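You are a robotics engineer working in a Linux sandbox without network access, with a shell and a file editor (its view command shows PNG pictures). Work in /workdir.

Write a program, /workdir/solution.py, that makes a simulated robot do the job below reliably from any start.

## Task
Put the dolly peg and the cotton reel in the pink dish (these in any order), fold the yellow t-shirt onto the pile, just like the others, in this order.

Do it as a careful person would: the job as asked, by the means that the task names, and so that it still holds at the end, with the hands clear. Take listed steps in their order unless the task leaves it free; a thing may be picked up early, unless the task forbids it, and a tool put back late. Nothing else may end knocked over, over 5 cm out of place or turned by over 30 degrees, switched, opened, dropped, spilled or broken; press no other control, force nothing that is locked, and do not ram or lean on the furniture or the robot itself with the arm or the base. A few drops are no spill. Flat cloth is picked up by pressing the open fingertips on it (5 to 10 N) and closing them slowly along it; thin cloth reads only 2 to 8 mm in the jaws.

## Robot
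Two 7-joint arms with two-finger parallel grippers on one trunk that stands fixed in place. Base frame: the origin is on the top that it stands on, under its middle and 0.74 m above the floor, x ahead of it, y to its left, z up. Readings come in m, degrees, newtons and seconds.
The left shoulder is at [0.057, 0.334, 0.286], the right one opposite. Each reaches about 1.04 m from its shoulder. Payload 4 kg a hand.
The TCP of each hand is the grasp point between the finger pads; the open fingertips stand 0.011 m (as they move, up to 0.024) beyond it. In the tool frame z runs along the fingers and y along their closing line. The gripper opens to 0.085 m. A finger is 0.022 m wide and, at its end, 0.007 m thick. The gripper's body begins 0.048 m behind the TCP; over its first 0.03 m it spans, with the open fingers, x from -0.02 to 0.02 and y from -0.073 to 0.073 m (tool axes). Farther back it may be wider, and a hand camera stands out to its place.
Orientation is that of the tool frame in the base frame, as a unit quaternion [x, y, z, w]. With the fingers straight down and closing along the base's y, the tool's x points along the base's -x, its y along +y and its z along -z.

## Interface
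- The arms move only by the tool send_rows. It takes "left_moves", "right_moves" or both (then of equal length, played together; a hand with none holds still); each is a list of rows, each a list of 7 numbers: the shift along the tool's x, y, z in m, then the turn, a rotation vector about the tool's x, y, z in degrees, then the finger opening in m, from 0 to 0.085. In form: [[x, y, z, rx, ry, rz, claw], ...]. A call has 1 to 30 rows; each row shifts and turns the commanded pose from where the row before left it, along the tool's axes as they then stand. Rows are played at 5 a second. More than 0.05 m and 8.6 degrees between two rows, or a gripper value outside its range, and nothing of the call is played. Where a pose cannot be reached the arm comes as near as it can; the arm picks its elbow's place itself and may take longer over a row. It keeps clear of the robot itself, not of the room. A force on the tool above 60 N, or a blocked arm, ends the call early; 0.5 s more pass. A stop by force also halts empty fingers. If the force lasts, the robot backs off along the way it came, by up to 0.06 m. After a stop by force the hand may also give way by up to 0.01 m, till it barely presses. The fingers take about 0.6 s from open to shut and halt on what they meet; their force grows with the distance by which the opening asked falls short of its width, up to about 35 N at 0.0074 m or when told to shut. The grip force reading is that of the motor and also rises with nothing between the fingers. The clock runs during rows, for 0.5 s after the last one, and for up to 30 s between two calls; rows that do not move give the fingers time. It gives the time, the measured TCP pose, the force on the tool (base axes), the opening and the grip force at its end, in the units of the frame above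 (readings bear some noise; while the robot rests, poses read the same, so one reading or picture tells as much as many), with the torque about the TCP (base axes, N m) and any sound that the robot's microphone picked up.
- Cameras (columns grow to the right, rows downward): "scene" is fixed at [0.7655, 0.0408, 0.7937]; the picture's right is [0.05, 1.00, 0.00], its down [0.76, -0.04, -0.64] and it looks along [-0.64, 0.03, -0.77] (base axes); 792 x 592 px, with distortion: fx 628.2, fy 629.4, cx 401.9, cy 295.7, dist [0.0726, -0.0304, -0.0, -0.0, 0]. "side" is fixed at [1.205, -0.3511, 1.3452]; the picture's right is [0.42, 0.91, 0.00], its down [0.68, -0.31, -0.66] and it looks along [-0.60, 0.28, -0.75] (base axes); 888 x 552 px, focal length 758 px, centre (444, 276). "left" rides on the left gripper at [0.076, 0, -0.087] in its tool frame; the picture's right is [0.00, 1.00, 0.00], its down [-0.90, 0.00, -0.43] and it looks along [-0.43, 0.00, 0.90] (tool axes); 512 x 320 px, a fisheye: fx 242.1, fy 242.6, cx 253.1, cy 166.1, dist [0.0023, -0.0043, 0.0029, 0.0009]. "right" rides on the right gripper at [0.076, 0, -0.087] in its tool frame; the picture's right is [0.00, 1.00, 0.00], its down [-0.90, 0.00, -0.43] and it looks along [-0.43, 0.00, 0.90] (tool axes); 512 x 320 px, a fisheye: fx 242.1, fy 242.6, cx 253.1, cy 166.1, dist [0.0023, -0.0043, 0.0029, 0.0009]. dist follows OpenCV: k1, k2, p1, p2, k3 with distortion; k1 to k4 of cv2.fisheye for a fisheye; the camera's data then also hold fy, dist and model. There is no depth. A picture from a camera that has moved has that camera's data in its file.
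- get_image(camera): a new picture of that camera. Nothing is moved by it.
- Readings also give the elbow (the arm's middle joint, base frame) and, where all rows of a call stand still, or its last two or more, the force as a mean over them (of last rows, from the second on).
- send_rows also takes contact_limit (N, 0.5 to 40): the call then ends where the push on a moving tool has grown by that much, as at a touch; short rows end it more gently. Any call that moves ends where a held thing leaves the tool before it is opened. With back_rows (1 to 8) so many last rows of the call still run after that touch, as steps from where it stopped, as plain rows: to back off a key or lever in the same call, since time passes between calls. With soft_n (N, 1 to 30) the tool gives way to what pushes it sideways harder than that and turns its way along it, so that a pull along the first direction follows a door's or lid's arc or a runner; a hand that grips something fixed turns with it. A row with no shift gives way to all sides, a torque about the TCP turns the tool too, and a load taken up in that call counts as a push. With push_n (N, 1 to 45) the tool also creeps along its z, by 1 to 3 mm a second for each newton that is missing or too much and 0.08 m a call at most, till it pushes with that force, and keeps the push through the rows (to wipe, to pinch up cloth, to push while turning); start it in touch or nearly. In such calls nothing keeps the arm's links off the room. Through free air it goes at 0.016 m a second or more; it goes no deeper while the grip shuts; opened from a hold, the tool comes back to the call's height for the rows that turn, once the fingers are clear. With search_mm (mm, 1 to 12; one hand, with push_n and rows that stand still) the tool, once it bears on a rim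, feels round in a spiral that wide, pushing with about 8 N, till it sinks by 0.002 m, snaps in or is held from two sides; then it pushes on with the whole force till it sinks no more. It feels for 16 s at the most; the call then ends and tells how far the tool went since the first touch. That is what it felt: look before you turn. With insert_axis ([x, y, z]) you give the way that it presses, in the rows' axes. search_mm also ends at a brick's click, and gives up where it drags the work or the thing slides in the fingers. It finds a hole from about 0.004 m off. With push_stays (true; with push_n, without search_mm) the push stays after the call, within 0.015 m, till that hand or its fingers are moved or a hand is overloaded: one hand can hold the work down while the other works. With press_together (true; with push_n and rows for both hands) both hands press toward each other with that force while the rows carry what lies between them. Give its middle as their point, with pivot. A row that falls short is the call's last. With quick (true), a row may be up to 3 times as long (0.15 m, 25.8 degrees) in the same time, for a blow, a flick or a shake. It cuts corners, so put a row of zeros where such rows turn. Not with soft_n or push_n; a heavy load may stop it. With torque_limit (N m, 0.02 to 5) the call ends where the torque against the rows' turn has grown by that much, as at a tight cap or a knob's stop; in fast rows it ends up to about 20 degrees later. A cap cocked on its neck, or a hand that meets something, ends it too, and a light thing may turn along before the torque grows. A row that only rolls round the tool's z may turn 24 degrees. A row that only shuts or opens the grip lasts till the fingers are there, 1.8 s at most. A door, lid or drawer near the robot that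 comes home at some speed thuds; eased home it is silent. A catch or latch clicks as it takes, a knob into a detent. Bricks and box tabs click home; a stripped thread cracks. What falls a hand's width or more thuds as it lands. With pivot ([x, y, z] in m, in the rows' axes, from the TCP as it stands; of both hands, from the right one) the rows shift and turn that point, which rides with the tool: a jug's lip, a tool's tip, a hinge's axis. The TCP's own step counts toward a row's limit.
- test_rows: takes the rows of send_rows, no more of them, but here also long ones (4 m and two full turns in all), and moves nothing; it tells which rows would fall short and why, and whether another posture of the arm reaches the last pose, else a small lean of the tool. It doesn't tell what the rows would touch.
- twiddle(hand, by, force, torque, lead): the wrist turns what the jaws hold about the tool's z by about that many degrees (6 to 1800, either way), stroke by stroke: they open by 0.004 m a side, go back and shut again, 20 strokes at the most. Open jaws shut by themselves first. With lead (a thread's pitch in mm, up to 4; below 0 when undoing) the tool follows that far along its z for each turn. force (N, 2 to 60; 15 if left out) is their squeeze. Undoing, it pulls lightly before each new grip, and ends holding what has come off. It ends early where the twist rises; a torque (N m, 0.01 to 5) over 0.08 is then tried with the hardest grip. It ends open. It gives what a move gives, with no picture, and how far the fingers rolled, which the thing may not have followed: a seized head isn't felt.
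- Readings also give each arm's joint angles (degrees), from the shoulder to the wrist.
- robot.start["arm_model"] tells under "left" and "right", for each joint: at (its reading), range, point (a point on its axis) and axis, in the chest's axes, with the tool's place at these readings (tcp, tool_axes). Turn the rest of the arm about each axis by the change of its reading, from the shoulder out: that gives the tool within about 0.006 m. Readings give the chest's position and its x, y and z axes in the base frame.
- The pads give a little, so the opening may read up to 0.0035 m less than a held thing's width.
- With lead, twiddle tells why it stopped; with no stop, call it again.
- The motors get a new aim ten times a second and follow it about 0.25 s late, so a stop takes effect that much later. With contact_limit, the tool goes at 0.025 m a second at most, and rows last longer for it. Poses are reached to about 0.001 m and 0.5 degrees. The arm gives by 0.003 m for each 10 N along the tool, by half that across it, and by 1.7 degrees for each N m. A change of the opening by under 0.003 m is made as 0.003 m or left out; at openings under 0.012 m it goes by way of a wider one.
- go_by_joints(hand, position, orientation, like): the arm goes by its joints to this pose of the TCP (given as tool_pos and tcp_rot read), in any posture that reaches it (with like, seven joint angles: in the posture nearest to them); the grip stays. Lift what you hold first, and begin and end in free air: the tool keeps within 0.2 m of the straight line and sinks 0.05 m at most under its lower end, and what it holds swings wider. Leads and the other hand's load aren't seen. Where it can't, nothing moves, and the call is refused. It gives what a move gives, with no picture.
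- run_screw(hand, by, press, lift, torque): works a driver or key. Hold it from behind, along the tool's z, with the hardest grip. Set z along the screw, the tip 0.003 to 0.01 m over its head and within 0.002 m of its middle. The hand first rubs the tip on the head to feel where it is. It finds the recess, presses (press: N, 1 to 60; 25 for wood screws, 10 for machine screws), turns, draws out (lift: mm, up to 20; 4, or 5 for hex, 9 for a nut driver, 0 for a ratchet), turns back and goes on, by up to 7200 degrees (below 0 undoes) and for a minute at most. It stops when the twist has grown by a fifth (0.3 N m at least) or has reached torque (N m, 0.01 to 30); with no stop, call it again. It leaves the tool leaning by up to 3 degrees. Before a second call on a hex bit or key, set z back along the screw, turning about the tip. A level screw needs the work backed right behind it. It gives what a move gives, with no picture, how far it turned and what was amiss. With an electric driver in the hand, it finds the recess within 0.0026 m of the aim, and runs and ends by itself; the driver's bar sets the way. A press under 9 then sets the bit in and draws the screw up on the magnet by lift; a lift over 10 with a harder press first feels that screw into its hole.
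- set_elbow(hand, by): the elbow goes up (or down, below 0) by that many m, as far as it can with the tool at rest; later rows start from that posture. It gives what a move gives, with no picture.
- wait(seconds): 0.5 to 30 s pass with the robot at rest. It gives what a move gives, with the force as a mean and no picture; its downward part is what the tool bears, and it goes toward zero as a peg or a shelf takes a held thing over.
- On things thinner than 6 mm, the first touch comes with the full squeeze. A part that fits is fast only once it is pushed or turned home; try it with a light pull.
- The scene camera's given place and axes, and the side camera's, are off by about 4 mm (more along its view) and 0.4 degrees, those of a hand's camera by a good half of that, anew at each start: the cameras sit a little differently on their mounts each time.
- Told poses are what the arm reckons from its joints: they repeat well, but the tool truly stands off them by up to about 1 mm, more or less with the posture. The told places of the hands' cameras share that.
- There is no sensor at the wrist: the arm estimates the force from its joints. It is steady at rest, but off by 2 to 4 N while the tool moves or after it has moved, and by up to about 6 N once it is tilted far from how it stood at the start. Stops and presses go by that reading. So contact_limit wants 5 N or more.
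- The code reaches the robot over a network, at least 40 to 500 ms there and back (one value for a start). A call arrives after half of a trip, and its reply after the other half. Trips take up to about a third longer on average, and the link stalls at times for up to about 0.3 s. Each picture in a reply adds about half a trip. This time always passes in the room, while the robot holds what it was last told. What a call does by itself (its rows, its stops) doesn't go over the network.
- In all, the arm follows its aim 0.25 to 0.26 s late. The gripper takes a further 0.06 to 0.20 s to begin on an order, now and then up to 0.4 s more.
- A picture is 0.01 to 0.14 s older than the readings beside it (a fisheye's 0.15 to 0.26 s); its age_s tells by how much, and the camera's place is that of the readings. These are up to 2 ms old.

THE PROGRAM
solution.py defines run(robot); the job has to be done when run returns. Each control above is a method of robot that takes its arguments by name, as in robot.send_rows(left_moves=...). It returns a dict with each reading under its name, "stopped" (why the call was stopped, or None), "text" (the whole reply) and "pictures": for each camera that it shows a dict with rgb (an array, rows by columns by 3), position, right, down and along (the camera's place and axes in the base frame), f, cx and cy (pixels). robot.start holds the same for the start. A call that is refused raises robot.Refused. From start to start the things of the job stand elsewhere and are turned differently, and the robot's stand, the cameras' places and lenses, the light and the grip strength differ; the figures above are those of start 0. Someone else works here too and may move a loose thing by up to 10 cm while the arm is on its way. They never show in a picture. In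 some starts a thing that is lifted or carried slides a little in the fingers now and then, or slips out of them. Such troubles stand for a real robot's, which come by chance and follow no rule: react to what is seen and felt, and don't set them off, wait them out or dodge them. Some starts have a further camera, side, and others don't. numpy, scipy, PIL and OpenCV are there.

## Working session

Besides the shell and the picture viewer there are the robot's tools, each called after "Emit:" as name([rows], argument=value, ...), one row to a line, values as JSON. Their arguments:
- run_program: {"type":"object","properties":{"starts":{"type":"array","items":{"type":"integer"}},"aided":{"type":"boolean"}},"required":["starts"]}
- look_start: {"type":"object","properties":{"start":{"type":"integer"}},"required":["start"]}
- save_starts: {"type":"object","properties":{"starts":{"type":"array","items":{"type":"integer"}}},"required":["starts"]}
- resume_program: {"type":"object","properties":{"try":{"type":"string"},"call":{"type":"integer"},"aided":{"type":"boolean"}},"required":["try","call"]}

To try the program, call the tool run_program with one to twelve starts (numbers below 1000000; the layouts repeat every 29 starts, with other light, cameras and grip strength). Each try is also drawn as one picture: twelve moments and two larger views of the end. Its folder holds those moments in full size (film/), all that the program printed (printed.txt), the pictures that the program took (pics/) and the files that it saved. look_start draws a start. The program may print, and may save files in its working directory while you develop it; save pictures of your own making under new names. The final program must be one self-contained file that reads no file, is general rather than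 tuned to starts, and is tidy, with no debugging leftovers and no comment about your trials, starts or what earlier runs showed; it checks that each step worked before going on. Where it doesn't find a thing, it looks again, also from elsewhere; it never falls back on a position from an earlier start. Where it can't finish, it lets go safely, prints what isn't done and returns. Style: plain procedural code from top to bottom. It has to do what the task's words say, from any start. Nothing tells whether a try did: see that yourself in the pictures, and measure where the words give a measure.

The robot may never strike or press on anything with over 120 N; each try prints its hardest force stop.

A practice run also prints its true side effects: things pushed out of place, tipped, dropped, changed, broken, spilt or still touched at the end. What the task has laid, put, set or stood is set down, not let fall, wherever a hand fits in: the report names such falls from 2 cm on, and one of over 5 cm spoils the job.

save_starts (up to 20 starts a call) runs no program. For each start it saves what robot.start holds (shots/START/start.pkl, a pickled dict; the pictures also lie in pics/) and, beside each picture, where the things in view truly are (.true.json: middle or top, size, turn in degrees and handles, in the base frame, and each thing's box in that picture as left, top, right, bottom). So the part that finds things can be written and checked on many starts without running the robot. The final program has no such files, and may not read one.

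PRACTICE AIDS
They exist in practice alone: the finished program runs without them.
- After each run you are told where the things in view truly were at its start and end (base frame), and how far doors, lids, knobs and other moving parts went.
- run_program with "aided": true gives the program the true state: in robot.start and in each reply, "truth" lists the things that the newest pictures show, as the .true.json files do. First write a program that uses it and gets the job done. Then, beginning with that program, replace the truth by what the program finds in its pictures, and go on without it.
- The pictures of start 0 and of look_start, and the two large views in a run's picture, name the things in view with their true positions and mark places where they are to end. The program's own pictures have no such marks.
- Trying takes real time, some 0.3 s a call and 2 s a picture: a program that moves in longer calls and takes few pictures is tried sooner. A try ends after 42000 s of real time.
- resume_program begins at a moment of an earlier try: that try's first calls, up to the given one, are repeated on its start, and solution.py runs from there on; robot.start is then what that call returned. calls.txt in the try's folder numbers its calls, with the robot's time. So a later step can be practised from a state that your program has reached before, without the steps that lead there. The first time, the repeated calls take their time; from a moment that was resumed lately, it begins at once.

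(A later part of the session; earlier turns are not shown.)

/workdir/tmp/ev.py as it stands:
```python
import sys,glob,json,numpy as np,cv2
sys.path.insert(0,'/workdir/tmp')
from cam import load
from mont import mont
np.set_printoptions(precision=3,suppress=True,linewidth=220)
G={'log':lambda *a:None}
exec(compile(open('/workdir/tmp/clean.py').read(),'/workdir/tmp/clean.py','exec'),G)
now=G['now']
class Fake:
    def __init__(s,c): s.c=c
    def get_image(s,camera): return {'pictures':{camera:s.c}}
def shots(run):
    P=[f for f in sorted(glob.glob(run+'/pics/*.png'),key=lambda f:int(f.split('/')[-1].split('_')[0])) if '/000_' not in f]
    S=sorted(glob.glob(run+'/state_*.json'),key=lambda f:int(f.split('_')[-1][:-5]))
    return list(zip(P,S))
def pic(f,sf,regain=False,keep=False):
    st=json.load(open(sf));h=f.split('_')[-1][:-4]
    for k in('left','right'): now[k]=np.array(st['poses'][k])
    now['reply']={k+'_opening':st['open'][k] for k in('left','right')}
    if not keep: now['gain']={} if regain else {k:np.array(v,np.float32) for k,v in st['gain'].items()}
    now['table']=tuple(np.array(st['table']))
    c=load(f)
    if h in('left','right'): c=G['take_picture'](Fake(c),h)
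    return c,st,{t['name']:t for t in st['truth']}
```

```bash
cd /workdir; cat sol/3_things.py
```

```text
# ---------------------------------------------------------------- finding things

DISH_SIZE, DISH_RIM = (0.10, 0.15), 0.035
PILE_SIZE, PILE_TOP = (0.168, 0.208), 0.042
HEIGHT = {"peg": 0.008, "reel": 0.021, "dish": DISH_RIM, "pile": PILE_TOP, "shirt": 0.025}
POSTS = np.array([SHOULDER["left"][:2], SHOULDER["right"][:2], TRUNK])
POST_RADIUS = 0.052


def survey(robot):
    """Raise both hands, measure the table and keep the pictures for finding things."""
    for hand in sorted(HANDS, key=lambda name: SIDE[name] * now[name][1]):
        stand_up(robot, hand)
    for outward in (False, True):
        low, high = now["table"]
        extent = {"left": high[1], "right": -low[1]}
        ways = {hand: [([0.42, SIDE[hand] * (max(extent[hand] - 0.4, 0.1) if outward else 0.26), 0.38, 0], 0.0)]
                for hand in HANDS}
        move(robot, ways)
        now["pictures"] += [take_picture(robot, hand) for hand in HANDS]
        measure_table(now["pictures"])
    rest(robot, HANDS)


def rest(robot, hands):
    hands = [hand for hand in hands if np.abs(now[hand] - rest_pose(hand)).max() > 0.02]
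    if hands:
        move(robot, {hand: [(at_height(now[hand][:3], max(now[hand][2], 0.14)), None), (rest_pose(hand), None)]
                     for hand in hands})


def spot(picture, name, centre, reach, cell):
    """Frame of a thing in one picture and how fully it shows, or None."""
    view = from_above(picture, centre, reach, HEIGHT[name], cell)
    if name in ("peg", "reel"):
        large = sum(blobs(view, coloured(view, "yellow", "pink", "teal"), 0.003), np.zeros_like(view["known"])) > 0
        mask = coloured(view, "wood", "blue", "yellow") & ~grown(view, large, 0.005)
        mask = grown(view, grown(view, grown(view, mask, 0.003), -0.006), 0.003) & grown(view, view["known"], -0.004)
        found = []
        for blob in blobs(view, mask, 0.0005):
            frame, size = box_of(view["xy"][blob])
            blue = (blob & coloured(view, "blue")).sum() / blob.sum()
            low, high = now["table"]
            if (frame[0] < low + [0.08, 0.012]).any() or (frame[0] > high - 0.008).any() or size[1] > 0.13:
                continue
            if "dish" in now and gap_to(now["dish"], DISH_SIZE, frame[0]) < 0:
                continue
            if name == "peg" and blue < 0.05 and size[1] > 0.06 and size[0] < 0.03:
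                found.append((frame, 1 - abs(size[1] - 0.096) * 10 - abs(size[0] - 0.016) * 20))
            if name == "reel" and 0.022 < size[0] < 0.05 and (blue > 0.05 or size[1] < 0.065):
                found.append((frame, 0.8 + min(blue, 0.2) - abs(size[0] - 0.034) * 20))
        return max(found, key=lambda entry: entry[1], default=None)
    colour = {"dish": "pink", "pile": "teal", "shirt": "yellow"}[name]
    parts = blobs(view, coloured(view, colour), 0.002 if name == "dish" else 0.008)
    if not parts:
        return None
    mask = grown(view, grown(view, parts[0], 0.02), -0.02)
    frame, size = box_of(view["xy"][mask])
    if name == "shirt":
        return frame, (grown(view, mask, 0.01) & view["known"]).sum() / grown(view, mask, 0.01).sum()
    view = from_above(picture, frame[0], 0.2, HEIGHT[name], 0.002)
    mask = grown(view, grown(view, coloured(view, colour), 0.004), -0.004)
    if name == "dish":
        points = view["xy"][grown(view, mask, -0.003)]
        mask = painted(view, cv2.convexHull(points.astype(np.float32))[:, 0]) & view["known"] | mask if len(points) else mask
    outline = rectangle(DISH_SIZE if name == "dish" else PILE_SIZE)
    frame, _ = match(view, mask, outline, np.radians(np.arange(0, 180, 9)))
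    frame, fit = match(view, mask, outline, frame[1] + np.radians(np.arange(-6, 6.1, 1.5)))
    shape = painted(view, place(frame, outline))
    return frame, fit * (shape & view["known"]).sum() / shape.sum()


def look_pose(hand, point, height, other_pose=None):
    """Pose in which a hand's camera stands about that high over a point, and its cost."""
    outward = bearing(point[:2] - SHOULDER[hand][:2])
    poses = []
    for heading in outward + np.radians([0, -30, 30, -60, 60]):
        for lean in ([0.0, 0.0], *(np.radians(tilt) * unit(outward) for tilt in (-30, -15, 15, 30, 45))):
            pose = np.r_[0, 0, 0, heading, lean]
            gaze, camera = rotation(pose).apply([[-0.2, 0, 0.98], [0.076, 0, -0.111]])
            pose[:3] = np.r_[point[:2], 0] - gaze * height - camera
            poses.append(pose)
    return easiest(hand, poses, other_pose, 0.1 * (np.array(poses)[:, 3] - outward) ** 2)


def look_at(robot, hand, point, height):
    pose, cost = look_pose(hand, point, height)
    if cost < 1.5:
        first = [(at_height(now[hand][:3], 0.13), None)] if now[hand][2] < 0.09 else []
        move(robot, {hand: first + [(pose, 0.0)]})
    return take_picture(robot, hand)


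def nearest_hand(point):
    return "left" if point[1] > 0 else "right"


def find(robot, name):
    """Frame of a thing, from the pictures at hand or from new ones, checked by a near look."""
    low, high = now["table"]
    lookouts = [(x, y) for x in (0.3, 0.08) for y in np.linspace(low[1] + 0.2, high[1] - 0.2, 4)]
    pictures = now["pictures"]
    for lookout in [None, *lookouts]:
        if lookout is not None:
            rest(robot, [OTHER[nearest_hand(lookout)]])
            pictures = [look_at(robot, nearest_hand(lookout), np.array(lookout), 0.45)]
        found = [spot(picture, name, (low + high) / 2, (high - low) / 2, 0.003) for picture in pictures]
        for frame, _ in sorted(filter(None, found), key=lambda entry: -entry[1])[:2]:
            hand = nearest_hand(frame[0])
            rest(robot, [OTHER[hand]])
            for _ in range(3):
                picture = look_at(robot, hand, frame[0], 0.3 if name in ("peg", "reel", "dish") else 0.42)
                near = spot(picture, name, frame[0], 0.25, 0.002)
                if near is None:
                    break
                moved, frame = np.linalg.norm(near[0][0] - frame[0]), near[0]
                log('near', name, near)
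                if near[1] > 0.55 and moved < 0.05:
                    now["latest"] = picture
                    return frame
    return None


def find_pile(robot):
    """The pile's frame, with its second axis running from the collar to the fold."""
    frame = find(robot, "pile")
    if frame is None:
        return None
    view = from_above(now["latest"], frame[0], 0.18, PILE_TOP, 0.0015)
    shade = np.log(view["rgb"][..., 1].astype(np.float32) + 5)
    lines = np.abs(cv2.GaussianBlur(shade, (0, 0), 1.5) - cv2.GaussianBlur(shade, (0, 0), 5))
    inner = grown(view, coloured(view, "teal"), -0.014)
    across, along = np.moveaxis(local(frame, view["xy"]), -1, 0)
    marks = [lines[inner & (np.abs(across) < 0.055) & (sign * along > 0.04)].mean() for sign in (-1, 1)]
    return frame[0], frame[1] + (0 if marks[0] > marks[1] else np.pi)


# ---------------------------------------------------------------- the peg, the reel and the dish

# Place in the dish (across, along), opening to come down with, and the width in the jaws.
SMALL = {"reel": ((0.017, 0.027), 0.058, 0.031), "peg": ((-0.017, -0.008), 0.042, 0.015)}
CARRY_HEIGHT = 0.053


def plan_carry(name, frame, dish, hands=HANDS):
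    """Hand and poses to take a small thing and to set it in the dish, with the same pitch."""
    view = from_above(now["latest"], frame[0], 0.1, 0.015, 0.004)
    clutter = view["xy"][coloured(view, "any")]
    clutter = clutter[gap_to(frame, (0.03, 0.11) if name == "peg" else (0.055, 0.055), clutter) > 0]
    grasps = [frame[1]] if name == "peg" else np.radians(np.arange(0, 180, 15))
    sets = [dish[1]] if name == "peg" else dish[1] + np.radians([60, 75, 90, 105, 120])
    choices = []
    for hand in hands:
        for pitch in np.radians(np.arange(-45, 46, 7.5)):
            takes = level_poses([*frame[0], 0.004], grasps, [pitch])
            fingers = frame[0] + 0.034 * np.array([unit(takes[:, 3] + turn).T for turn in (np.pi / 2, -np.pi / 2)])
            room = np.linalg.norm(fingers[:, :, None] - clutter, axis=-1).min(axis=(0, 2), initial=1)
            idle = rest_pose(OTHER[hand])
            take, cost = easiest(hand, takes, idle, np.maximum(1 - room / 0.025, 0) ** 2 * 2 + 0.02 * takes[:, 3] ** 2)
            puts = level_poses([*place(dish, SMALL[name][0]), 0.009], sets, [pitch])
            put, more = easiest(hand, puts, idle, 0.03 * (puts[:, 3] - take[3]) ** 2)
            choices.append((cost + more + 0.8 * (hand != nearest_hand(frame[0] + dish[0])), hand, take, put))
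    return min(choices, key=lambda choice: choice[0])[1:]


def follow(pose, old, new):
    """A pose carried along with a thing from one frame to another."""
    turn = new[1] - old[1]
    lean = np.linalg.norm(pose[4:]) * unit(bearing(pose[4:]) + turn)
    return np.r_[place(new, local(old, pose[:2])), pose[2], pose[3] + turn, lean]


def same_way(frame, like):
    """A symmetric thing's frame, turned by half a turn if that brings it nearer to another."""
    return frame[0], like[1] + wrap(frame[1] - like[1], np.pi)


def contents(picture, dish):
    """Area of the wood and thread that show inside the dish."""
    view = from_above(picture, dish[0], 0.12, 0.015, 0.0015)
    inside = gap_to(dish, DISH_SIZE, view["xy"]) < -0.004
    return (grown(view, coloured(view, "wood", "blue", "yellow"), -0.0015) & inside).sum() * view["cell"] ** 2


def find_dish(robot):
    """Measure the dish anew and keep its frame."""
    frame = None
    if "dish" in now:
        hand = nearest_hand(now["dish"][0])
        now["latest"] = look_at(robot, hand, now["dish"][0], 0.3)
        found = spot(now["latest"], "dish", now["dish"][0], 0.25, 0.002)
        frame = found[0] if found and found[1] > 0.75 else None
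    frame = frame or find(robot, "dish")
    if frame is not None:
        now["dish"] = same_way(frame, now.get("dish", frame))
    return frame is not None


def take_small(robot, name, frame):
    """Grasp the peg or the reel; gives the hand and the pose to set it down in, or None."""
    opening, width = SMALL[name][1:]
    hand, take, put = plan_carry(name, frame, now["dish"])
    rest(robot, [OTHER[hand]])
    for height in (0.13, 0.06):
        move(robot, {hand: [(at_height(take, height), opening)]})
        now["latest"] = take_picture(robot, hand)
        seen = spot(now["latest"], name, frame[0], 0.16, 0.001)
        if seen is None or np.linalg.norm(seen[0][0] - frame[0]) > 0.02:
            return None
        if height > 0.1:
            frame = seen[0]
            _, take, put = plan_carry(name, frame, now["dish"], [hand])
    move(robot, {hand: [(take, opening)]}, contact_limit=12)
    if now[hand][2] < 0.012:
        set_grip(robot, {hand: [0.0, 0.0]})
        if width - 0.008 < width_in(hand) < width + 0.014:
            return hand, put
        set_grip(robot, {hand: [opening]})
    move(robot, {hand: [(at_height(now[hand], 0.13), None)]})
    return None


def set_in_dish(robot, name, hand, put):
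    """Carry what the hand holds low over the table and set it down in the dish."""
    width = width_in(hand)
    over = at_height(put, CARRY_HEIGHT)
    move(robot, {hand: [(at_height(now[hand], CARRY_HEIGHT), None)]}, pace=0.02)
    for _ in range(3):
        if width_in(hand) < width - 0.007:
            break
        move(robot, {hand: [(over, None)]}, pace=0.03)
        seen = spot(take_picture(robot, hand), "dish", now["dish"][0], 0.25, 0.002)
        if seen and np.linalg.norm(seen[0][0] - now["dish"][0]) < 0.012:
            break
        move(robot, {hand: [(raised(over, 0.12), None)]}, pace=0.03)
        seen = spot(take_picture(robot, hand), "dish", now["dish"][0], 0.3, 0.002)
        if seen and seen[1] > 0.5:
            dish = same_way(seen[0], now["dish"])
            put, over = follow(put, now["dish"], dish), follow(over, now["dish"], dish)
            now["dish"] = dish
    if width_in(hand) > width - 0.007:
        move(robot, {hand: [(put, None)]}, contact_limit=7)
    set_grip(robot, {hand: [width + 0.011] * 2})
    move(robot, {hand: [(at_height(now[hand], 0.07), None), (at_height(now[hand], 0.13), 0.0)]}, pace=0.025)


def put_in_dish(robot, name):
    """Put the peg or the reel in the dish and see that it lies there."""
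    for _ in range(6):
        if not find_dish(robot):
            return False
        before = contents(now["latest"], now["dish"])
        frame = find(robot, name)
        if frame is None:
            return False
        held = take_small(robot, name, frame)
        if held:
            set_in_dish(robot, name, *held)
            rest(robot, [held[0]])
            if find_dish(robot) and contents(now["latest"], now["dish"]) > before + 0.0003:
                return True
        rest(robot, HANDS)
        now["pictures"] = [take_picture(robot, hand) for hand in HANDS] + now["pictures"][2:]
    return False


def dish_way_gap(start, goal, obstacles):
    """Least gap between the dish, sliding from one frame to another, and some points."""
    frames = [(start[0] + s * (goal[0] - start[0]), start[1] + s * (goal[1] - start[1])) for s in np.linspace(0.15, 1, 7)]
    return min(min(gap_to(frame, DISH_SIZE, POSTS).min() - POST_RADIUS,
                   gap_to(frame, DISH_SIZE, obstacles).min(initial=1)) for frame in frames)


def plan_slide(goals, costs):
    """Hand, rim grip and goal for sliding the dish to the best of some frames."""
    dish, choices = now["dish"], []
    for goal, cost in zip(goals, costs):
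        for hand in HANDS:
            for rim, along in (((0.047, -0.025), 0), ((-0.047, -0.025), 0), ((0.01, -0.072), np.pi / 2)):
                grips = level_poses([*place(dish, rim), 0.022], [dish[1] + along], np.radians([-30, -15, 0, 15, 30]))
                idle = rest_pose(OTHER[hand])
                middle = ((dish[0] + goal[0]) / 2, (dish[1] + goal[1]) / 2)
                later = sum(strain(hand, [follow(grip, dish, frame) for grip in grips], idle) for frame in (middle, goal))
                grip, total = easiest(hand, grips, idle, later + 0.03 * grips[:, 3] ** 2)
                choices.append((cost + total + 0.8 * (hand != nearest_hand(dish[0] + goal[0])), hand, grip, goal))
    return min(choices, key=lambda choice: choice[0])[1:]


def slide_dish(robot, goals, costs):
    """Slide the dish by its rim to one of some frames and see that it got there."""
    for _ in range(4):
        hand, grip, goal = plan_slide(goals, costs)
        rest(robot, [OTHER[hand]])
        move(robot, {hand: [(at_height(grip, 0.14), 0.026)]})
        seen = spot(take_picture(robot, hand), "dish", now["dish"][0], 0.25, 0.002)
        if seen and np.linalg.norm(seen[0][0] - now["dish"][0]) < 0.01:
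            move(robot, {hand: [(at_height(grip, 0.055), None)]})
            if move(robot, {hand: [(grip, None)]}, contact_limit=8):
                set_grip(robot, {hand: [0.012, 0.0, 0.0]})
                move(robot, {hand: [(raised(follow(grip, now["dish"], goal), 0.001), None)]}, pace=0.018)
                now["dish"] = (goal[0] + now[hand][:2] - follow(grip, now["dish"], goal)[:2], goal[1])
                set_grip(robot, {hand: [0.024] * 2})
            move(robot, {hand: [(at_height(now[hand], 0.07), None), (at_height(now[hand], 0.13), 0.0)]}, pace=0.025)
        rest(robot, [hand])
        if not find_dish(robot):
            return False
        if np.linalg.norm(now["dish"][0] - goal[0]) < 0.02 and abs(now["dish"][1] - goal[1]) < 0.2:
            return True
    return False


def make_room(robot, zone, obstacles):
    """Slide the dish out of the zone (frame and size) where the shirt will be spread."""
    dish, (low, high) = now["dish"], now["table"]
    rim = rectangle(DISH_SIZE)
    if gap_to(*zone, place(dish, rim)).min() > 0.03:
        return True
    options = []
    for x in np.arange(0.1, high[0], 0.025):
        for y in np.arange(low[1] + 0.05, high[1], 0.025):
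            for turn in np.radians([0, -30, 30, -60, 60, -90, 90]):
                goal = (np.array([x, y]), dish[1] + turn)
                corners = place(goal, rim)
                if (corners > low + 0.012).all() and (corners < high - 0.012).all():
                    clear = min(gap_to(*zone, corners).min(), 0.07)
                    options.append((25 * (0.07 - clear) + np.linalg.norm(goal[0] - dish[0]) + 0.1 * abs(turn), goal))
    options.sort(key=lambda option: option[0])
    free = []
    for cost, goal in options:
        fresh = all(np.linalg.norm(goal[0] - other[0]) + 0.07 * abs(goal[1] - other[1]) > 0.05 for _, other in free)
        if fresh and dish_way_gap(dish, goal, obstacles) > 0.012:
            free.append((cost, goal))
            if len(free) == 20:
                break
    return bool(free) and slide_dish(robot, [goal for _, goal in free], [cost for cost, _ in free])
```

```bash
cd /workdir; cat sol/4_cloth.py
```

```text
# ---------------------------------------------------------------- handling cloth

PINCH = 0.04  # opening with which the fingertips are pressed on the cloth


def settle(choices):
    """For each hand the least strained of its poses, given the other's; and their cost."""
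    poses = {hand: easiest(hand, choices[hand], raised(rest_pose(OTHER[hand]), 9))[0] for hand in choices}
    costs = {}
    for hand in [*choices] * 2:
        poses[hand], costs[hand] = easiest(hand, choices[hand], poses.get(OTHER[hand]))
    return poses, sum(costs.values())


def plan_pair(spots, headings, routes, orders):
    """Cost and poses for both hands to pinch two spots, and their ways from there.

    Of the headings the first is preferred. A route lists places, each with the hand's turn by then.
    """
    starts = []
    for hands in orders:
        for rank, given in enumerate(headings):
            options = []
            for hand, spot in zip(hands, spots):
                outward = bearing(spot[:2] - SHOULDER[hand][:2])
                first = outward + wrap(given - outward, np.pi)
                options.append([first, first - np.pi * np.sign(first - outward)])
            for pair in [(a, b) for a in options[0] for b in options[1]]:
                takes, cost = settle({hand: np.array([[*spot, heading, *(pitch * unit(heading))] for pitch in PITCHES])
                                      for hand, spot, heading in zip(hands, spots, pair)})
                rolls = sum((takes[hand][3] - now[hand][3]) ** 2 for hand in hands)
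                ways = {hand: np.array(route) + [0, 0, 0, takes[hand][3]] for hand, route in zip(hands, routes)}
                starts.append((cost + 0.02 * rolls + 1.5 * rank, takes, ways))
    best = (np.inf,)
    for cost, takes, ways in sorted(starts, key=lambda entry: entry[0]):
        if cost < best[0]:
            tracks = plan({hand: [(target, None) for target in way] for hand, way in ways.items()}, takes)
            cost += max(sum(strain(hand, tracks[hand][k, :6], tracks[OTHER[hand]][k, :6])[0] for hand in HANDS)
                        for k in range(len(tracks["left"])))
            cost += 0.3 * sum((tracks[hand][-1, 4:6] ** 2).sum() for hand in HANDS)
            best = min(best, (cost, takes, ways), key=lambda entry: entry[0])
    log('pair %.2f' % best[0], *[f'{h} {best[1][h]} -> {best[2][h][-1]}' for h in best[1]])
    return best


def out_of_way(hand, points):
    """A pose for a free hand, near its rest pose but well to the side of some points."""
    poses = np.array([rest_pose(hand) + [x, SIDE[hand] * y, 0, SIDE[hand] * y, 0, 0]
                      for x in (0, 0.08, 0.16) for y in np.arange(0, 0.5, 0.04)])
    gaps = poses[:, None, :2] - np.array(points)
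    gaps = np.hypot(0.5 * gaps[..., 0], np.maximum(SIDE[hand] * gaps[..., 1], 0)).min(axis=1)
    wish = 20 * np.maximum(0.38 - gaps, 0) ** 2 + 0.3 * np.linalg.norm(poses - rest_pose(hand), axis=1)
    return easiest(hand, poses, raised(rest_pose(OTHER[hand]), 9), wish)[0]


def backed(pose, height):
    """A pose drawn back along its fingers to a height."""
    axis = rotation(pose).apply([0, 0, 1])[0]
    return np.r_[pose[:3] + axis * (height - pose[2]) / axis[2], pose[3:]]


def holding(hands):
    return all(width_in(hand) > 0.001 for hand in hands)


def pinch(robot, poses, opening=PINCH):
    """Press the open fingertips on the cloth and shut them; true if every hand has some."""
    move(robot, {hand: [(backed(pose, pose[2] + 0.085), opening),
                        (backed(pose, pose[2] + 0.011 * np.linalg.norm(pose[4:])), opening)] for hand, pose in poses.items()})
    set_grip(robot, {hand: opening * np.array([1, 0.75, 0.5, 0]) for hand in poses}, push_n=8)
    return holding(poses)


def let_go(robot, hands):
    """Open the fingers where they are and draw them back."""
    set_grip(robot, {hand: [0.03] for hand in hands})
    clear = {hand: backed(now[hand], now[hand][2] + 0.04) for hand in hands}
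    move(robot, {hand: [(pose, None), (raised(pose, 0.07), None)] for hand, pose in clear.items()})


def carry(robot, ways, pace=0.045):
    """Take held cloth along ways of bare targets; true if it is still held at their ends."""
    held = [hand for hand in ways if holding([hand])]
    move(robot, {hand: [(target, None) for target in way] for hand, way in ways.items()}, pace)
    return not now["reply"]["stopped"] and holding(held)


def put_down(robot):
    """After a mishap, trail whatever is still held onto the table and let go of it."""
    held = [hand for hand in HANDS if holding([hand])]
    x, y = now["work"]
    if any(now[hand][2] > 0.1 for hand in held):
        ys = {hand: np.clip(now[hand][1], y - 0.2, y + 0.2) for hand in held}
        carry(robot, {hand: [at_height(now[hand][:3], 0.56), [x + 0.17, ys[hand], 0.56], [x + 0.17, ys[hand], 0.42],
                             [x - 0.09, ys[hand], 0.03]] for hand in held})
    low = [hand for hand in HANDS if hand in held or now[hand][2] < 0.1]
    if low:
        let_go(robot, low)


# ---------------------------------------------------------------- seeing the shirt

# Half the flat shirt, across from its middle and down from its shoulders.
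HALF = np.array([(0, 0.018), (0.05, 0), (0.146, 0.022), (0.255, 0.076), (0.215, 0.166), (0.15, 0.14), (0.15, 0.42)])
PACKET_SIZE = (0.176, 0.217)
FOLD = 0.087  # the side folds lie this far from the middle
ONE_SIDE_FOLDED = np.r_[[(-0.05, 0)], HALF, [(0.1, 0.42), (-FOLD, 0.42), (-FOLD, 0.008)]]


def cloth_in(pictures, centre, height=0.005):
    """The view from above around a centre, pieced from pictures, and the shirt's mask in it."""
    view = from_above(pictures[0], centre, 0.44, height, 0.002)
    for picture in pictures[1:]:
        more, missing = from_above(picture, centre, 0.44, height, 0.002), ~view["seen"]
        for key in ("rgb", "hsv", "known", "seen"):
            view[key][missing] = more[key][missing]
    parts = blobs(view, grown(view, grown(view, coloured(view, "yellow"), -0.004), 0.004), 0.004)
    mask = np.zeros(view["known"].shape, np.uint8)
    for part in parts:
        cv2.drawContours(mask, [rim_of(part)], 0, 1, -1)
    return view, mask > 0


def rim_of(mask):
    return max(cv2.findContours(mask.astype(np.uint8), cv2.RETR_EXTERNAL, cv2.CHAIN_APPROX_NONE)[0], key=len)


def look_over(robot, centre, height, level=0.005):
    """The view from above and the shirt's mask, from as many places as it takes to show all of it."""
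    pictures, aim = [], np.array(centre)
    for _ in range(3):
        hand = nearest_hand(aim)
        aside = out_of_way(OTHER[hand], [aim])
        ways = {hand: [(look_pose(hand, aim, height, aside)[0], 0.0)], OTHER[hand]: [(aside, 0.0)]}
        move(robot, ways)
        if any(wound_up(name) for name in HANDS):
            rest(robot, HANDS)
            for name in filter(wound_up, HANDS):
                stand_up(robot, name)
            move(robot, ways)
        pictures.append(take_picture(robot, hand))
        view, mask = cloth_in(pictures, centre, level)
        cut = grown(view, mask, 0.008) & ~view["seen"]
        if cut.sum() < 15:
            break
        aim = (aim + view["xy"][cut].mean(axis=0)) / 2
    return view, mask


def corner_of(view, mask, direction, inset):
    """A spot just inside the mask's farthest point in a direction, and the corner's direction."""
    points = view["xy"][mask]
    tip = points[np.argmax(points @ direction)]
    outward = bearing(tip - points[np.linalg.norm(points - tip, axis=1) < 0.045].mean(axis=0))
    return tip - inset * unit(outward), outward


def farthest_corner(view, mask, start):
    points = view["xy"][mask] - start
    return corner_of(view, mask, unit(bearing(points[np.argmax(np.linalg.norm(points, axis=1))])), 0.017)


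def notch_of(view, mask):
    """A spot just inside the deepest notch of a heap, where its layers part."""
    outline = rim_of(mask)
    hull = cv2.convexHull(outline)
    column, row = max(outline[:, 0], key=lambda point: cv2.pointPolygonTest(hull, point.astype(float), True))
    outward = bearing(view["xy"][row, column] - view["xy"][mask].mean(axis=0))
    return view["xy"][row, column] - V["notch"] * unit(outward), outward


def find_side(view, mask):
    """Frame of the shirt, which of its sides lies spread out (1 or -1), and how well that fits."""
    coarse = {key: value if key == "cell" else value[::2, ::2] for key, value in view.items()}
    coarse["cell"] *= 2
    fits = []
    for sign in (1, -1):
        outline = np.insert(ONE_SIDE_FOLDED, 7, (0.15, 0.3), axis=0) * [sign, 1]
        frame, _ = match(coarse, mask[::2, ::2], outline, np.radians(np.arange(0, 360, 6)), 8)
        frame, fit = match(view, mask, outline, frame[1] + np.radians(np.arange(-4, 4.1, 1)), 8)
        fits.append((frame, sign, fit))
    return max(fits, key=lambda entry: entry[2])


def side_spots(view, mask, frame, sign):
    """Where to pinch the sleeve and the hem corner of a side, or None."""
    spots = []
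    mask = mask & (view["xy"][..., 0] < now["table"][1][0] - 0.006)
    for corner, direction, reach in ((HALF[3], (0.94, -0.34), 0.09), (HALF[6], (0.6, 0.8), 0.15)):
        close = mask & (np.linalg.norm(view["xy"] - place(frame, corner * [sign, 1]), axis=-1) < reach)
        if not close.any():
            return None
        spots.append(corner_of(view, close, place((0, frame[1]), np.array(direction) * [sign, 1]), 0.018)[0])
    return np.array(spots)


def folded_edge(view, mask, frame, sign):
    """How far from the shirt's middle its folded side runs, at the shoulders and at the hem."""
    across, along = (local(frame, view["xy"][mask]) * [-sign, 1]).T
    marks = np.arange(0.04, 0.39, 0.02)
    return np.polyval(np.polyfit(marks, [across[np.abs(along - mark) < 0.005].max(initial=0) for mark in marks], 1), [0, 0.42])


def face_up(view, mask):
    """Whether the print on the shirt's chest shows."""
    return (coloured(view, "blue") & grown(view, mask, 0.01)).sum() * view["cell"] ** 2 > 0.0003


# ---------------------------------------------------------------- spreading the shirt

def choose_work_place():
    """Keep where the shirt's middle will lie, and the hands for its collar end and its hem."""
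    low, high = now["table"]
    side = np.sign(now["pile"][0][1] - (low[1] + high[1]) / 2)
    edge = (side * place(now["pile"], rectangle(PILE_SIZE))[:, 1]).min()
    now["work"] = np.array([min(high[0] - 0.225, 0.27), side * min(0.02, edge - 0.255)])
    now["hands"] = HANDS if now["work"][1] > -0.2 else HANDS[::-1]


def hang_and_lay(ends):
    """Routes that hang the shirt up in front of the table and draw it inward, to two places."""
    front = now["table"][1][0]
    out = min(front + 0.1, now["room"][1][0] - 0.07)
    low = 0.5 if out < front + 0.05 else 0.3
    routes = []
    for x, y in ends:
        drop = x - ends[:, 0].min()
        routes.append([[front - 0.12, y, 0.56 - drop], [out, y, 0.56 - drop], [out, y, low - drop],
                       [0.4 * out + 0.6 * ends[:, 0].min() + 0.7 * drop, y, 0.2 - 0.7 * drop], [x, y, 0.02]])
    return routes


def draw_out(robot, spot, outward, height):
    """Hang the shirt from a spot, trail it over the table, take its far corner too and lay it between the hands."""
    (first, second), (x, y) = now["hands"], now["work"]
    side = SIDE[first]
    start, end = np.array([[x + 0.06, y - side * 0.19], [x + 0.06, y + side * 0.24]])
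    aside = out_of_way(second, [spot, start])
    pose, _ = easiest(first, level_poses([*spot, height], outward + np.radians([-30, -15, 0, 15, 30])), aside)
    move(robot, {first: [(at_height(now[first], max(now[first][2], 0.2)), None)], second: [(aside, None)]})
    if not pinch(robot, {first: pose}):
        return
    middle = 0.6 * spot + 0.4 * start
    if not carry(robot, {first: [[*spot, 0.15], [*middle, 0.42], [*start, 0.56], [*start, 0.44], [*end, 0.05]]}):
        return
    view, mask = cloth_in([look_at(robot, second, start + [0, side * 0.06], 0.36)], now["work"], 0.01)
    show(robot, 'trail', view, mask)
    if not mask.any():
        return
    spot, outward = farthest_corner(view, mask, now[first][:2])
    pose, _ = easiest(second, level_poses([*spot, 0.008], outward + np.radians([-20, 0, 20])))
    if pinch(robot, {second: pose}):
        span = min(np.linalg.norm(now[first][:3] - now[second][:3]) - 0.02, 0.46)
        routes = hang_and_lay(np.array([[x - 0.09, y + SIDE[hand] * span / 2] for hand in HANDS]))
        carry(robot, {hand: [at_height(now[hand][:3], 0.1), *route] for hand, route in zip(HANDS, routes)})


def fold_over(frame, sign, grips):
    """Routes that lay a side of the shirt over its middle, for fingertips at two places on it."""
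    return [[[*place(frame, [sign * (FOLD + 0.005), along]), 0.9 * (across - FOLD) + 0.008],
             [*place(frame, [sign * (2 * FOLD - across), along]), 0.018]] for across, along in grips]


def lay_flat(robot, frame, sign, spots):
    """Hang the shirt by a sleeve and the hem corner below it, lay it flat and fold that side in.

    False if the hands can't take it that way round.
    """
    near, (x, y) = SIDE[now["hands"][0]], now["work"]
    sleeve = np.clip(local(frame, spots[0]) * [sign, 1], (0.19, 0.05), (0.24, 0.1))
    apart = np.linalg.norm(spots[0] - spots[1]) + V["extra"]
    hem = (0.137, min(sleeve[1] + np.sqrt(max(apart ** 2 - (sleeve[0] - 0.137) ** 2, 0)), 0.407 + V["extra"]))
    grips = np.array([sleeve, hem]) - np.c_[V["gather"], (0, 0)]
    goal = (np.array([x, y + near * 0.21]), -near * np.pi / 2)
    turn = wrap(goal[1] - frame[1])
    routes = [[[*spot, 0.1, 0]] + [[*point, turn] for point in lay + fold] for spot, lay, fold in
              zip(spots, hang_and_lay(place(goal, grips * [near, 1])), fold_over(goal, near, grips))]
    for k in (1, 2, 3): routes[1][k][2] -= V["tilt"]
    cost, takes, ways = plan_pair(np.c_[spots, [0.008] * 2], [frame[1]], routes, [now["hands"]])
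    log('grips', grips.ravel(), 'goal', goal)
    if cost > 8 or abs(turn) > 2.0:
        return False
    if pinch(robot, takes) and carry(robot, {hand: way[:4] for hand, way in ways.items()}):
        show(robot, 'hang')
        if carry(robot, {hand: way[4:-2] for hand, way in ways.items()}):
            show(robot, 'laid')
            carry(robot, {hand: way[-2:] for hand, way in ways.items()}, 0.03)
    return True


# ---------------------------------------------------------------- folding

def fold_far_side(robot, frame, sign, spots, edge):
    """Draw the shirt outward by its open side and fold that in, abreast of the other fold."""
    ends = place(frame, [[sign * (FOLD - edge[0]), 0], [sign * (FOLD - edge[1]), 0.42]])
    frame = (ends[0], bearing(ends[1] - ends[0]))
    grips = local(frame, spots) * [sign, 1] - np.c_[V["gather2"], (0, 0)]
    goal = (frame[0] + [V["shift"], 0], frame[1])
    routes = [[[*point, 0] for point in ([*spot, 0.018], [*place(goal, grip * [sign, 1]), 0.018], *fold)]
              for spot, grip, fold in zip(spots, grips, fold_over(goal, sign, grips))]
    _, takes, ways = plan_pair(np.c_[spots, [0.008] * 2], [frame[1]], routes, [now["hands"]])
    now["shirt"] = goal
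    return pinch(robot, takes) and carry(robot, ways, 0.035)


def measure(view, mask, like):
    """Frame at the middle of a folded shirt, turned about like another, its size and how square it is."""
    points = view["xy"][mask]
    angle = like[1] + wrap(box_of(points)[0][1] - like[1], np.pi / 2)
    low, high = np.percentile(local((0, angle), points), [0.5, 99.5], axis=0)
    return (place((0, angle), (low + high) / 2), angle), high - low, len(points) * view["cell"] ** 2 / np.prod(high - low)


def fold_in_half(robot):
    """Lay the hem end of the strip on its collar end."""
    view, mask = look_over(robot, place(now["shirt"], [0, 0.21]), 0.5, 0.008)
    if not mask.any():
        return False
    box, size, fill = measure(view, mask, (0, now["shirt"][1] + np.pi * V["hemover"]))
    show(robot, 'strip %.3f %.3f %.2f' % (*size, fill), view, mask, place(box, rectangle(size)))
    inside = local(box, view["xy"][mask])
    end = inside[inside[:, 1] < 0.05 - size[1] / 2]
    sides = np.percentile(end[:, 0], [1, 99]) + [V["hemin"], -V["hemin"]]
    spots = np.array([[across, end[np.abs(end[:, 0] - across) < 0.012, 1].min(initial=0.05 - size[1] / 2) + 0.014]
                      for across in sides])
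    routes = []
    for spot in spots:
        goal = np.array([spot[0] - sides.mean(), size[1] / 2 - V["short"]])
        routes.append([[*place(box, spot + share * (goal - spot)), height, 0]
                       for share, height in ((0.03, 0.025), (0.25, 0.115), (0.5, 0.155), (0.75, 0.115), (1, 0.028))])
    _, takes, ways = plan_pair(np.c_[place(box, spots), [0.012] * 2], box[1] + np.array([np.pi / 2, 0]), routes,
                               [HANDS, HANDS[::-1]])
    now["shirt"] = (place(box, [0, size[1] / 4]), box[1])
    return pinch(robot, takes) and carry(robot, ways, 0.035)


def plan_transfer(box, size):
    """Hand and poses to lift the folded shirt by its fold and to draw it onto the pile, collar up."""
    pile, grip = now["pile"], V["deep"] - size[1] / 2
    length, last = size[1] + V["longer"], PACKET_SIZE[1] / 2 - V["endin"]
    top = PILE_TOP + length + 0.03
    begin, over = place(box, [0, grip + 0.07]), place(pile, [0, last - length - 0.015])
    lay = [(over, top), (over, top - 0.04)] + [
        (place(pile, [0, last - length * (1 - np.sin(angle))]), PILE_TOP + V["endz"] + (length - 0.02) * np.cos(angle))
        for angle in np.radians([20, 45, 68, 90])]
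    choices = []
    for hand in HANDS:
        idle = out_of_way(OTHER[hand], [box[0], pile[0]])
        for take in level_poses([*place(box, [0, grip]), 0.03], [box[1] + np.pi / 2], np.radians([-30, -15, 0, 15, 30])):
            pitch, least = take[4:] @ unit(take[3]), wrap(pile[1] + np.pi * (1 - V["hemover"]) - box[1])
            for turn in (least, least - 2 * np.pi * np.sign(least)):
                steps = [(take[:2], 0.05, 0)] + [(begin + share * (over - begin), top, share * turn)
                                                 for share in np.arange(0, 1, 0.125)] + [(*step, turn) for step in lay]
                poses, costs = zip(*[easiest(hand, [
                    [*point, height, take[3] + by, *(pitch * unit(take[3] + by) + sway * unit(take[3] + by + np.pi / 2))]
                    for sway in np.radians(np.arange(-40, 41, 5))], idle) for point, height, by in steps])
                choices.append((easiest(hand, [take], idle)[1] + max(costs) + 0.05 * abs(turn), hand, take, poses, idle))
    log('transfer %.2f' % min(c[0] for c in choices))
    return min(choices, key=lambda choice: choice[0])[1:]


def put_on_pile(robot):
    view, mask = look_over(robot, now["shirt"][0], 0.42, 0.02)
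    if not mask.any():
        return False
    box, size, fill = measure(view, mask, now["shirt"])
    show(robot, 'packet %.3f %.3f %.2f' % (*size, fill), view, mask, place(box, rectangle(size)))
    hand, take, poses, idle = plan_transfer(box, size)
    move(robot, {hand: [(at_height(now[hand], max(now[hand][2], 0.2)), None)], OTHER[hand]: [(idle, None)]})
    if not (pinch(robot, {hand: take}, V["open"]) and carry(robot, {hand: poses[:-5]}, 0.04)):
        return False
    show(robot, 'over')
    return carry(robot, {hand: poses[-5:]}, 0.025)


def fold_sides(robot):
    """Spread the shirt face down, as often as it takes, and fold both its sides in."""
    centre = None
    for _ in range(V["rounds"]):
        if centre is None:
            heap = find(robot, "shirt")
            if heap is None:
                return False
            view, mask = cloth_in([now["latest"]], heap[0], 0.025)
        else:
            view, mask = look_over(robot, centre, 0.52)
        if not mask.any():
            centre = None
            continue
        centre, middle = now["work"] + [0.06, 0], view["xy"][mask].mean(axis=0)
        frame, sign, fit = find_side(view, mask)
        whole = overlap(view, mask, place(frame, ONE_SIDE_FOLDED * [sign, 1]))
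        spots = side_spots(view, mask, frame, sign) if fit + whole > V["fit"] else None
        edge = folded_edge(view, mask, frame, sign)
        show(robot, 'look %.2f %.2f %d %.3f %.3f' % (fit, whole, face_up(view, mask), *edge), view, mask, place(frame, ONE_SIDE_FOLDED * [sign, 1]), spots)
        if spots is None:
            spot, outward = farthest_corner(view, mask, middle)
            if np.linalg.norm(spot - middle) < 0.13:
                draw_out(robot, *notch_of(view, mask), 0.018)
            else:
                draw_out(robot, spot, outward, 0.012)
        elif whole > V["whole"] and not face_up(view, mask) and (np.abs(edge - FOLD) < V["edge"]).all():
            if fold_far_side(robot, frame, sign, spots, edge):
                put_down(robot)
                return True
        elif not lay_flat(robot, frame, sign, spots):
            draw_out(robot, spots[0], bearing(spots[0] - middle), 0.008)
        put_down(robot)
    return False
```

```bash
cd /workdir; cat sol/9_run.py sol/dev.py sol/variants.py sol/build.sh
```

```text
def begin(robot):
    now.clear()
    now.update(grip={hand: 0.085 for hand in HANDS}, gain={}, pictures=[],
               table=(np.array([-0.16, -0.4]), np.array([0.5, 0.4])),
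               room=(np.array([-0.2, -0.44]), np.array([0.6, 0.44])))
    note(robot.start)


def run(robot):
    begin(robot)
    survey(robot)
    log('table', now['table'], now['room'])
    now['pile'] = find_pile(robot)
    log('pile', now['pile'][0], np.degrees(now['pile'][1]))
    heap = find(robot, 'shirt')
    view = from_above(now['latest'], heap[0], 0.2, 0.025, 0.01)
    obstacles = view['xy'][coloured(view, 'yellow', 'teal')]
    for name in ('reel', 'peg'):
        ok = put_in_dish(robot, name)
        print(name, ok, end=' ')
    choose_work_place()
    zone = ((now['work'] + [0.03, 0], np.pi / 2), (0.6, 0.5))
    print('room', make_room(robot, zone, obstacles) and make_room(robot, zone, obstacles), np.round(now['dish'][0], 2), end=' ')
    shirt(robot)


def shirt(robot, steps=(fold_sides, fold_in_half, put_on_pile)):
    for step in steps:
        ok = step(robot)
        log('STEP', step.__name__, ok)
        if step is not fold_sides: put_down(robot)
        if not ok:
            print('failed', step.__name__)
            show(robot, 'failed')
            return
    view, mask = look_over(robot, now['pile'][0], 0.42, 0.06)
    box, size, fill = measure(view, mask, now['pile'])
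    show(robot, 'end %.3f %.3f %.2f' % (*size, fill), view, mask, place(now['pile'], rectangle(PACKET_SIZE)))
    log('END', local(now['pile'], box[0]), np.degrees(box[1] - now['pile'][1]))


import time as _time, json as _json, traceback as _tb
np.set_printoptions(precision=3, suppress=True, linewidth=220)
_T0 = _time.time()
def log(*a):
    with open('log.txt', 'a') as f: print(*a, file=f)
def _truth(r):
    t = r.get('truth')
    return t if isinstance(t, list) else (t or {}).get('things', [])
class Spy:
    def __init__(s, robot): s.r = robot; s.start = robot.start; s.Refused = robot.Refused; s.n = 0; s.truth = {t['name']: t for t in _truth(robot.start)}
    def __getattr__(s, name):
        def call(**kw):
            import inspect
            who = '/'.join(f.function for f in inspect.stack(0)[1:5] if f.function not in ('move', 'set_grip', '<listcomp>', 'run', '_run'))
            s.n += 1
            if _time.time() - _T0 > V.get('limit', 7000): raise TimeoutError
            try: r = getattr(s.r, name)(**kw)
            except s.Refused as e: log(s.n, name, who, 'REFUSED', e); raise
            for t in _truth(r): s.truth[t['name']] = t
            if V.get('dz') and 'left_tool_pos' in r:
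                r = dict(r)
                for h in HANDS: r[h + '_tool_pos'] = [round(a - b, 4) for a, b in zip(r[h + '_tool_pos'], (0, 0, V['dz']))]
            opts = {k: (len(v) if k.endswith('moves') else v) for k, v in kw.items() if k not in ('position', 'orientation', 'like')}
            line = f"{s.n} t={r.get('time', 0):.1f} real={_time.time() - _T0:.0f} {who} {opts}"
            if name == 'get_image':
                with open('state_%03d.json' % s.n, 'w') as f: _json.dump({'poses': {h: now[h].tolist() for h in HANDS}, 'open': {h: width_in(h) for h in HANDS}, 'gain': {h: g.tolist() for h, g in now['gain'].items()}, 'table': np.array(now['table']).tolist(), 'truth': _truth(r), 'who': who}, f)
            elif 'left_tool_pos' in r:
                for h in HANDS:
                    if h + '_moves' in kw or kw.get('hand') == h:
                        line += f"\n      {h[0]} {r[h + '_tool_pos']} F{r[h + '_force']} o{r[h + '_opening']} g{r[h + '_finger_force']} q{[round(q) for q in r[h + '_joint angles']]}"
                if r['stopped']: line += '\n      STOP ' + str(r['stopped'])
                for l in r['text'].split('\n'):
                    if l and not l.startswith(('time', 'left_', 'right_', 'chest', 'truth')) and 'joints allow' not in l: line += '\n      # ' + l[:300]
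            log(line)
            return r
        return call
_run = run
def run(robot):
    global SPY
    SPY = Spy(robot)
    try: _run(SPY)
    except Exception:
        log(_tb.format_exc()); print(_tb.format_exc()[-300:])
import os as _os
START = int(_os.getcwd().split('start')[-1])
V = dict(notch=0.02, extra=0.0, gather=(0.032, 0.02), gather2=(0.02, 0.016), tilt=0.0, shift=0.07, hemover=1, hemin=0.024, short=0.06, deep=0.018, longer=-0.01, endin=0.012, endz=0.02, open=0.05, rounds=7, fit=1.1, whole=0.83, edge=(0.02, 0.03))
exec(open('/workdir/sol/variants.py').read())
_shown = [0]
def show(robot, tag, view=None, mask=None, outline=None, spots=None):
    _shown[0] += 1; name = 'v%02d_%s' % (_shown[0], tag.split()[0])
    if view is not None:
        im = view['rgb'][..., ::-1].copy(); im[~view['known']] //= 2
        im[cv2.Canny(mask.astype('u1') * 255, 1, 2) > 0] = (255, 0, 0)
        if outline is not None: cv2.polylines(im, [((outline - view['xy'][0, 0]) / view['cell'])[:, ::-1].astype('i4')], True, (0, 0, 255), 1)
        for p in ([] if spots is None else spots): cv2.circle(im, tuple(int(v) for v in ((p - view['xy'][0, 0]) / view['cell'])[::-1]), 4, (255, 0, 255), -1)
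        cv2.putText(im, tag, (4, im.shape[0] - 8), 0, .55, (0, 0, 255), 2); cv2.imwrite(name + '_top.png', im)
    if view is None or V.get('all', 1):
        spot = np.r_[now['pile'][0] if tag[:3] in ('end', 'ove') else now['work'] + [0.08, 0], 0.1]; best = None
        for cam in ('scene', 'side'):
            c = robot.start['pictures'].get(cam)
            if c:
                d = spot - c['position']; z = d @ c['along']; h, w = c['rgb'].shape[:2]
                room = min((w / 2 - abs(d @ c['right']) / z * c['f']), (h / 2 - abs(d @ c['down']) / z * c['f'])) * z / c['f']
                score = min(room, .33) - .02 * z
                if best is None or score > best[0]: best = (score, cam)
        p = robot.get_image(camera=best[1])['pictures'][best[1]]; cv2.imwrite(name + '_cam.png', p['rgb'][..., ::-1])
    t = SPY.truth.get('yellow t-shirt', {})
    log('SHOW', tag, {k: t.get(k) for k in ('centre', 'own_corners', 'neck', 'lies_open', 'top_z')})

_plan = plan
def plan(ways, start=None):
    if start: return _plan(ways, start)
    tr = _plan(ways); n = len(next(iter(tr.values())))
    for h in tr:
        c = [strain(h, tr[h][k, :6], tr[OTHER[h]][k, :6] if OTHER[h] in tr else None)[0] for k in range(n)]
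        if max(c) > 0.8: log('   STRAIN', h, np.round(max(c), 2), int(np.argmax(c)), '/', n, tr[h][np.argmax(c), :6])
    return tr

V.update(limit=8800, edge=(0.032, 0.035), whole=0.8)
V.update({0: dict(), 1: dict(extra=0.015, hemover=0), 2: dict(deep=0.03, open=0.07), 3: dict(extra=0.015), 5: dict(deep=0.03, open=0.07), 6: dict(extra=0.015, deep=0.03, open=0.07),
          7: dict(hemover=0), 9: dict(extra=0.015), 10: dict(hemover=0), 12: dict(deep=0.03, open=0.07), 13: dict(extra=0.015, deep=0.03, open=0.07), 22: dict()}.get(START % 29, {}))
cd /workdir/sol; cat [1-9]_*.py > /workdir/tmp/clean.py; cat /workdir/tmp/clean.py dev.py > /workdir/solution.py; python -c "import ast;ast.parse(open('/workdir/solution.py').read())"
```

```bash
cd /workdir; ls runs | tail -20; ls runs/*012*/ | head -30; cat tmp/grid.py tmp/crop.py tmp/ld.py tmp/mkdata.py; cat sim/two.sh; ls sim
```

```text
011_start13
011_start2
011_start22
011_start3
011_start5
011_start6
011_start7
011_start9
012_start0
012_start1
012_start10
012_start12
012_start13
012_start2
012_start22
012_start3
012_start5
012_start6
012_start7
012_start9
runs/012_start0/:
calls.txt
film
film.png
log.txt
pics
printed.txt
solution.py
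state_004.json
state_005.json
state_007.json
state_008.json
state_011.json
state_013.json
state_016.json
state_018.json
state_020.json
state_022.json
state_024.json
state_025.json
state_027.json
state_029.json
state_031.json
state_033.json
state_038.json
state_044.json
state_046.json
state_049.json
state_052.json
state_054.json
import sys,glob,cv2,numpy as np
# grid.py batch out width starts tags
b,out,w=sys.argv[1],sys.argv[2],int(sys.argv[3]);starts=sys.argv[4].split(',');tags=sys.argv[5].split(',')
rows=[]
for s in starts:
    row=[]
    for t in tags:
        t,_,k=t.partition(':')
        f=sorted(glob.glob(f'/workdir/runs/{b}_start{s}/v*_{t}.png'));im=np.full((w,w,3),60,'u1')
        if f and int(k or 0)<len(f):
            a=cv2.imread(f[int(k or 0)])
            if 'top' in t: m=int(a.shape[0]*.1);lab=a[-30:,:250].copy();a=a[m:-m,m:-m].copy();a[-30:,:250]=lab
            sc=w/max(a.shape[:2]);a=cv2.resize(a,None,fx=sc,fy=sc,interpolation=cv2.INTER_AREA)[:w,:w];im[:a.shape[0],:a.shape[1]]=a
        cv2.putText(im,s,(3,14),0,.5,(255,0,255),2);row.append(im)
    rows.append(np.hstack(row))
cv2.imwrite(out,np.vstack(rows))
import cv2,numpy as np,glob,sys
from mont import mont
def crop(f,w):
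    a=cv2.imread(f);hsv=cv2.cvtColor(a,cv2.COLOR_BGR2HSV);m=(hsv[...,0]>19)&(hsv[...,0]<34)&(hsv[...,1]>150)
    m=cv2.erode(m.astype('u1'),np.ones((5,5)));n,l,st,_=cv2.connectedComponentsWithStats(m)
    if n<2: return cv2.resize(a,(w,w))
    m=np.isin(l,[k for k in range(1,n) if st[k,4]>.1*st[1:,4].max()])
    ys,xs=np.nonzero(m);cy,cx=(ys.min()+ys.max())//2,(xs.min()+xs.max())//2;r=max(np.ptp(ys),np.ptp(xs))//2+22
    a=cv2.copyMakeBorder(a,r,r,r,r,0)[cy:cy+2*r,cx:cx+2*r];a=cv2.resize(a,(w,w),interpolation=cv2.INTER_CUBIC)
    cv2.putText(a,f.split('start')[-1][:-4].replace('_cam',''),(3,14),0,.5,(255,0,255),2);return a
if __name__=='__main__':
    b,out,w,cols=sys.argv[1],sys.argv[2],int(sys.argv[3]),int(sys.argv[4]);ims=[]
    for s in sys.argv[5].split(','):
        for t in sys.argv[6].split(','):
            t,_,k=t.partition(':');f=sorted(glob.glob(f'/workdir/runs/{b}_start{s}/v*_{t}_cam.png'))
            ims.append(crop(f[int(k or 0)],w) if len(f)>int(k or 0) else np.zeros((w,w,3),'u1'))
    mont(ims,out,cols,w)
import json,glob,cv2,numpy as np,os,sys
G={};exec(compile(open('/workdir/tmp/clean.py').read(),'/workdir/tmp/clean.py','exec'),G);now=G['now']
G['log']=lambda *a:None;G['show']=lambda *a,**k:None
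src=open('/workdir/sol/dev.py').read();exec([l for l in src.split('\n') if l.startswith('V = ')][0],G)
np.set_printoptions(precision=3,suppress=True,linewidth=200)
def states(d):
    """(call number, state, picture-loader) for the hand pictures of a run"""
    out=[]
    pics=sorted(glob.glob(d+'/pics/*.png'))
    for f in sorted(glob.glob(d+'/state_*.json')):
        out.append((int(f[-8:-5]),json.load(open(f))))
    return out,pics
from ev import *
import pickle,re
G['V']={'notch':.02}
for b in sys.argv[1].split(','):
  data=[]
  for run in sorted(glob.glob(f'/workdir/runs/{b}_start*')):
    if not glob.glob(run+'/state_*'): continue
    group=[];S=list(shots(run))
    for i,(f,sf) in enumerate(S):
        who=json.load(open(sf))['who']
        if 'take_picture' not in who: continue
        if not re.search('fold_sides|draw_out|find_sleeve|fold_|put_on_pile|look_over|shirt',who): continue
        c,st,T=pic(f,sf);y=T.get('yellow t-shirt');group.append(c)
        nxt=json.load(open(S[i+1][1]))['who'] if i+1<len(S) else ''
        if 'look_over' in who and 'look_over' in nxt and len(group)<3: continue
        pics,group=group,[]
        if not y: continue
        view,mask=G['cloth_in'](pics,np.array(y['centre'][:2]),0.025 if '/find/' in who else 0.005)
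        if mask.any(): data.append(dict(run=run.split('/')[-1],who=who,view=view,mask=mask,truth=y,table=G['now']['table'],n=int(sf[-8:-5]),poses=st['poses']))
  pickle.dump(data,open(f'data{b}.pkl','wb'));print(b,len(data))
cd /workdir/sim; prog=$1; shift
for n in "$@"; do timeout 560 python $prog $n > ../tmp/m$n.txt 2>&1 & done; wait
for n in "$@"; do echo "== $n"; uniq ../tmp/m$n.txt | cut -c1-200 | tail -6; grep -E "^SHOW|^STEP|^pair|STRAIN|^grips|^transfer|^END|Error|line " ../tmp/mock/x_start$n/log.txt | sed -e "s/{'centre.*//" | cut -c1-200; done
cloth.py
go.py
go2.py
go3.py
heap0.npy
jit.py
many.sh
mock.py
t1.py
t2.py
two.sh
```

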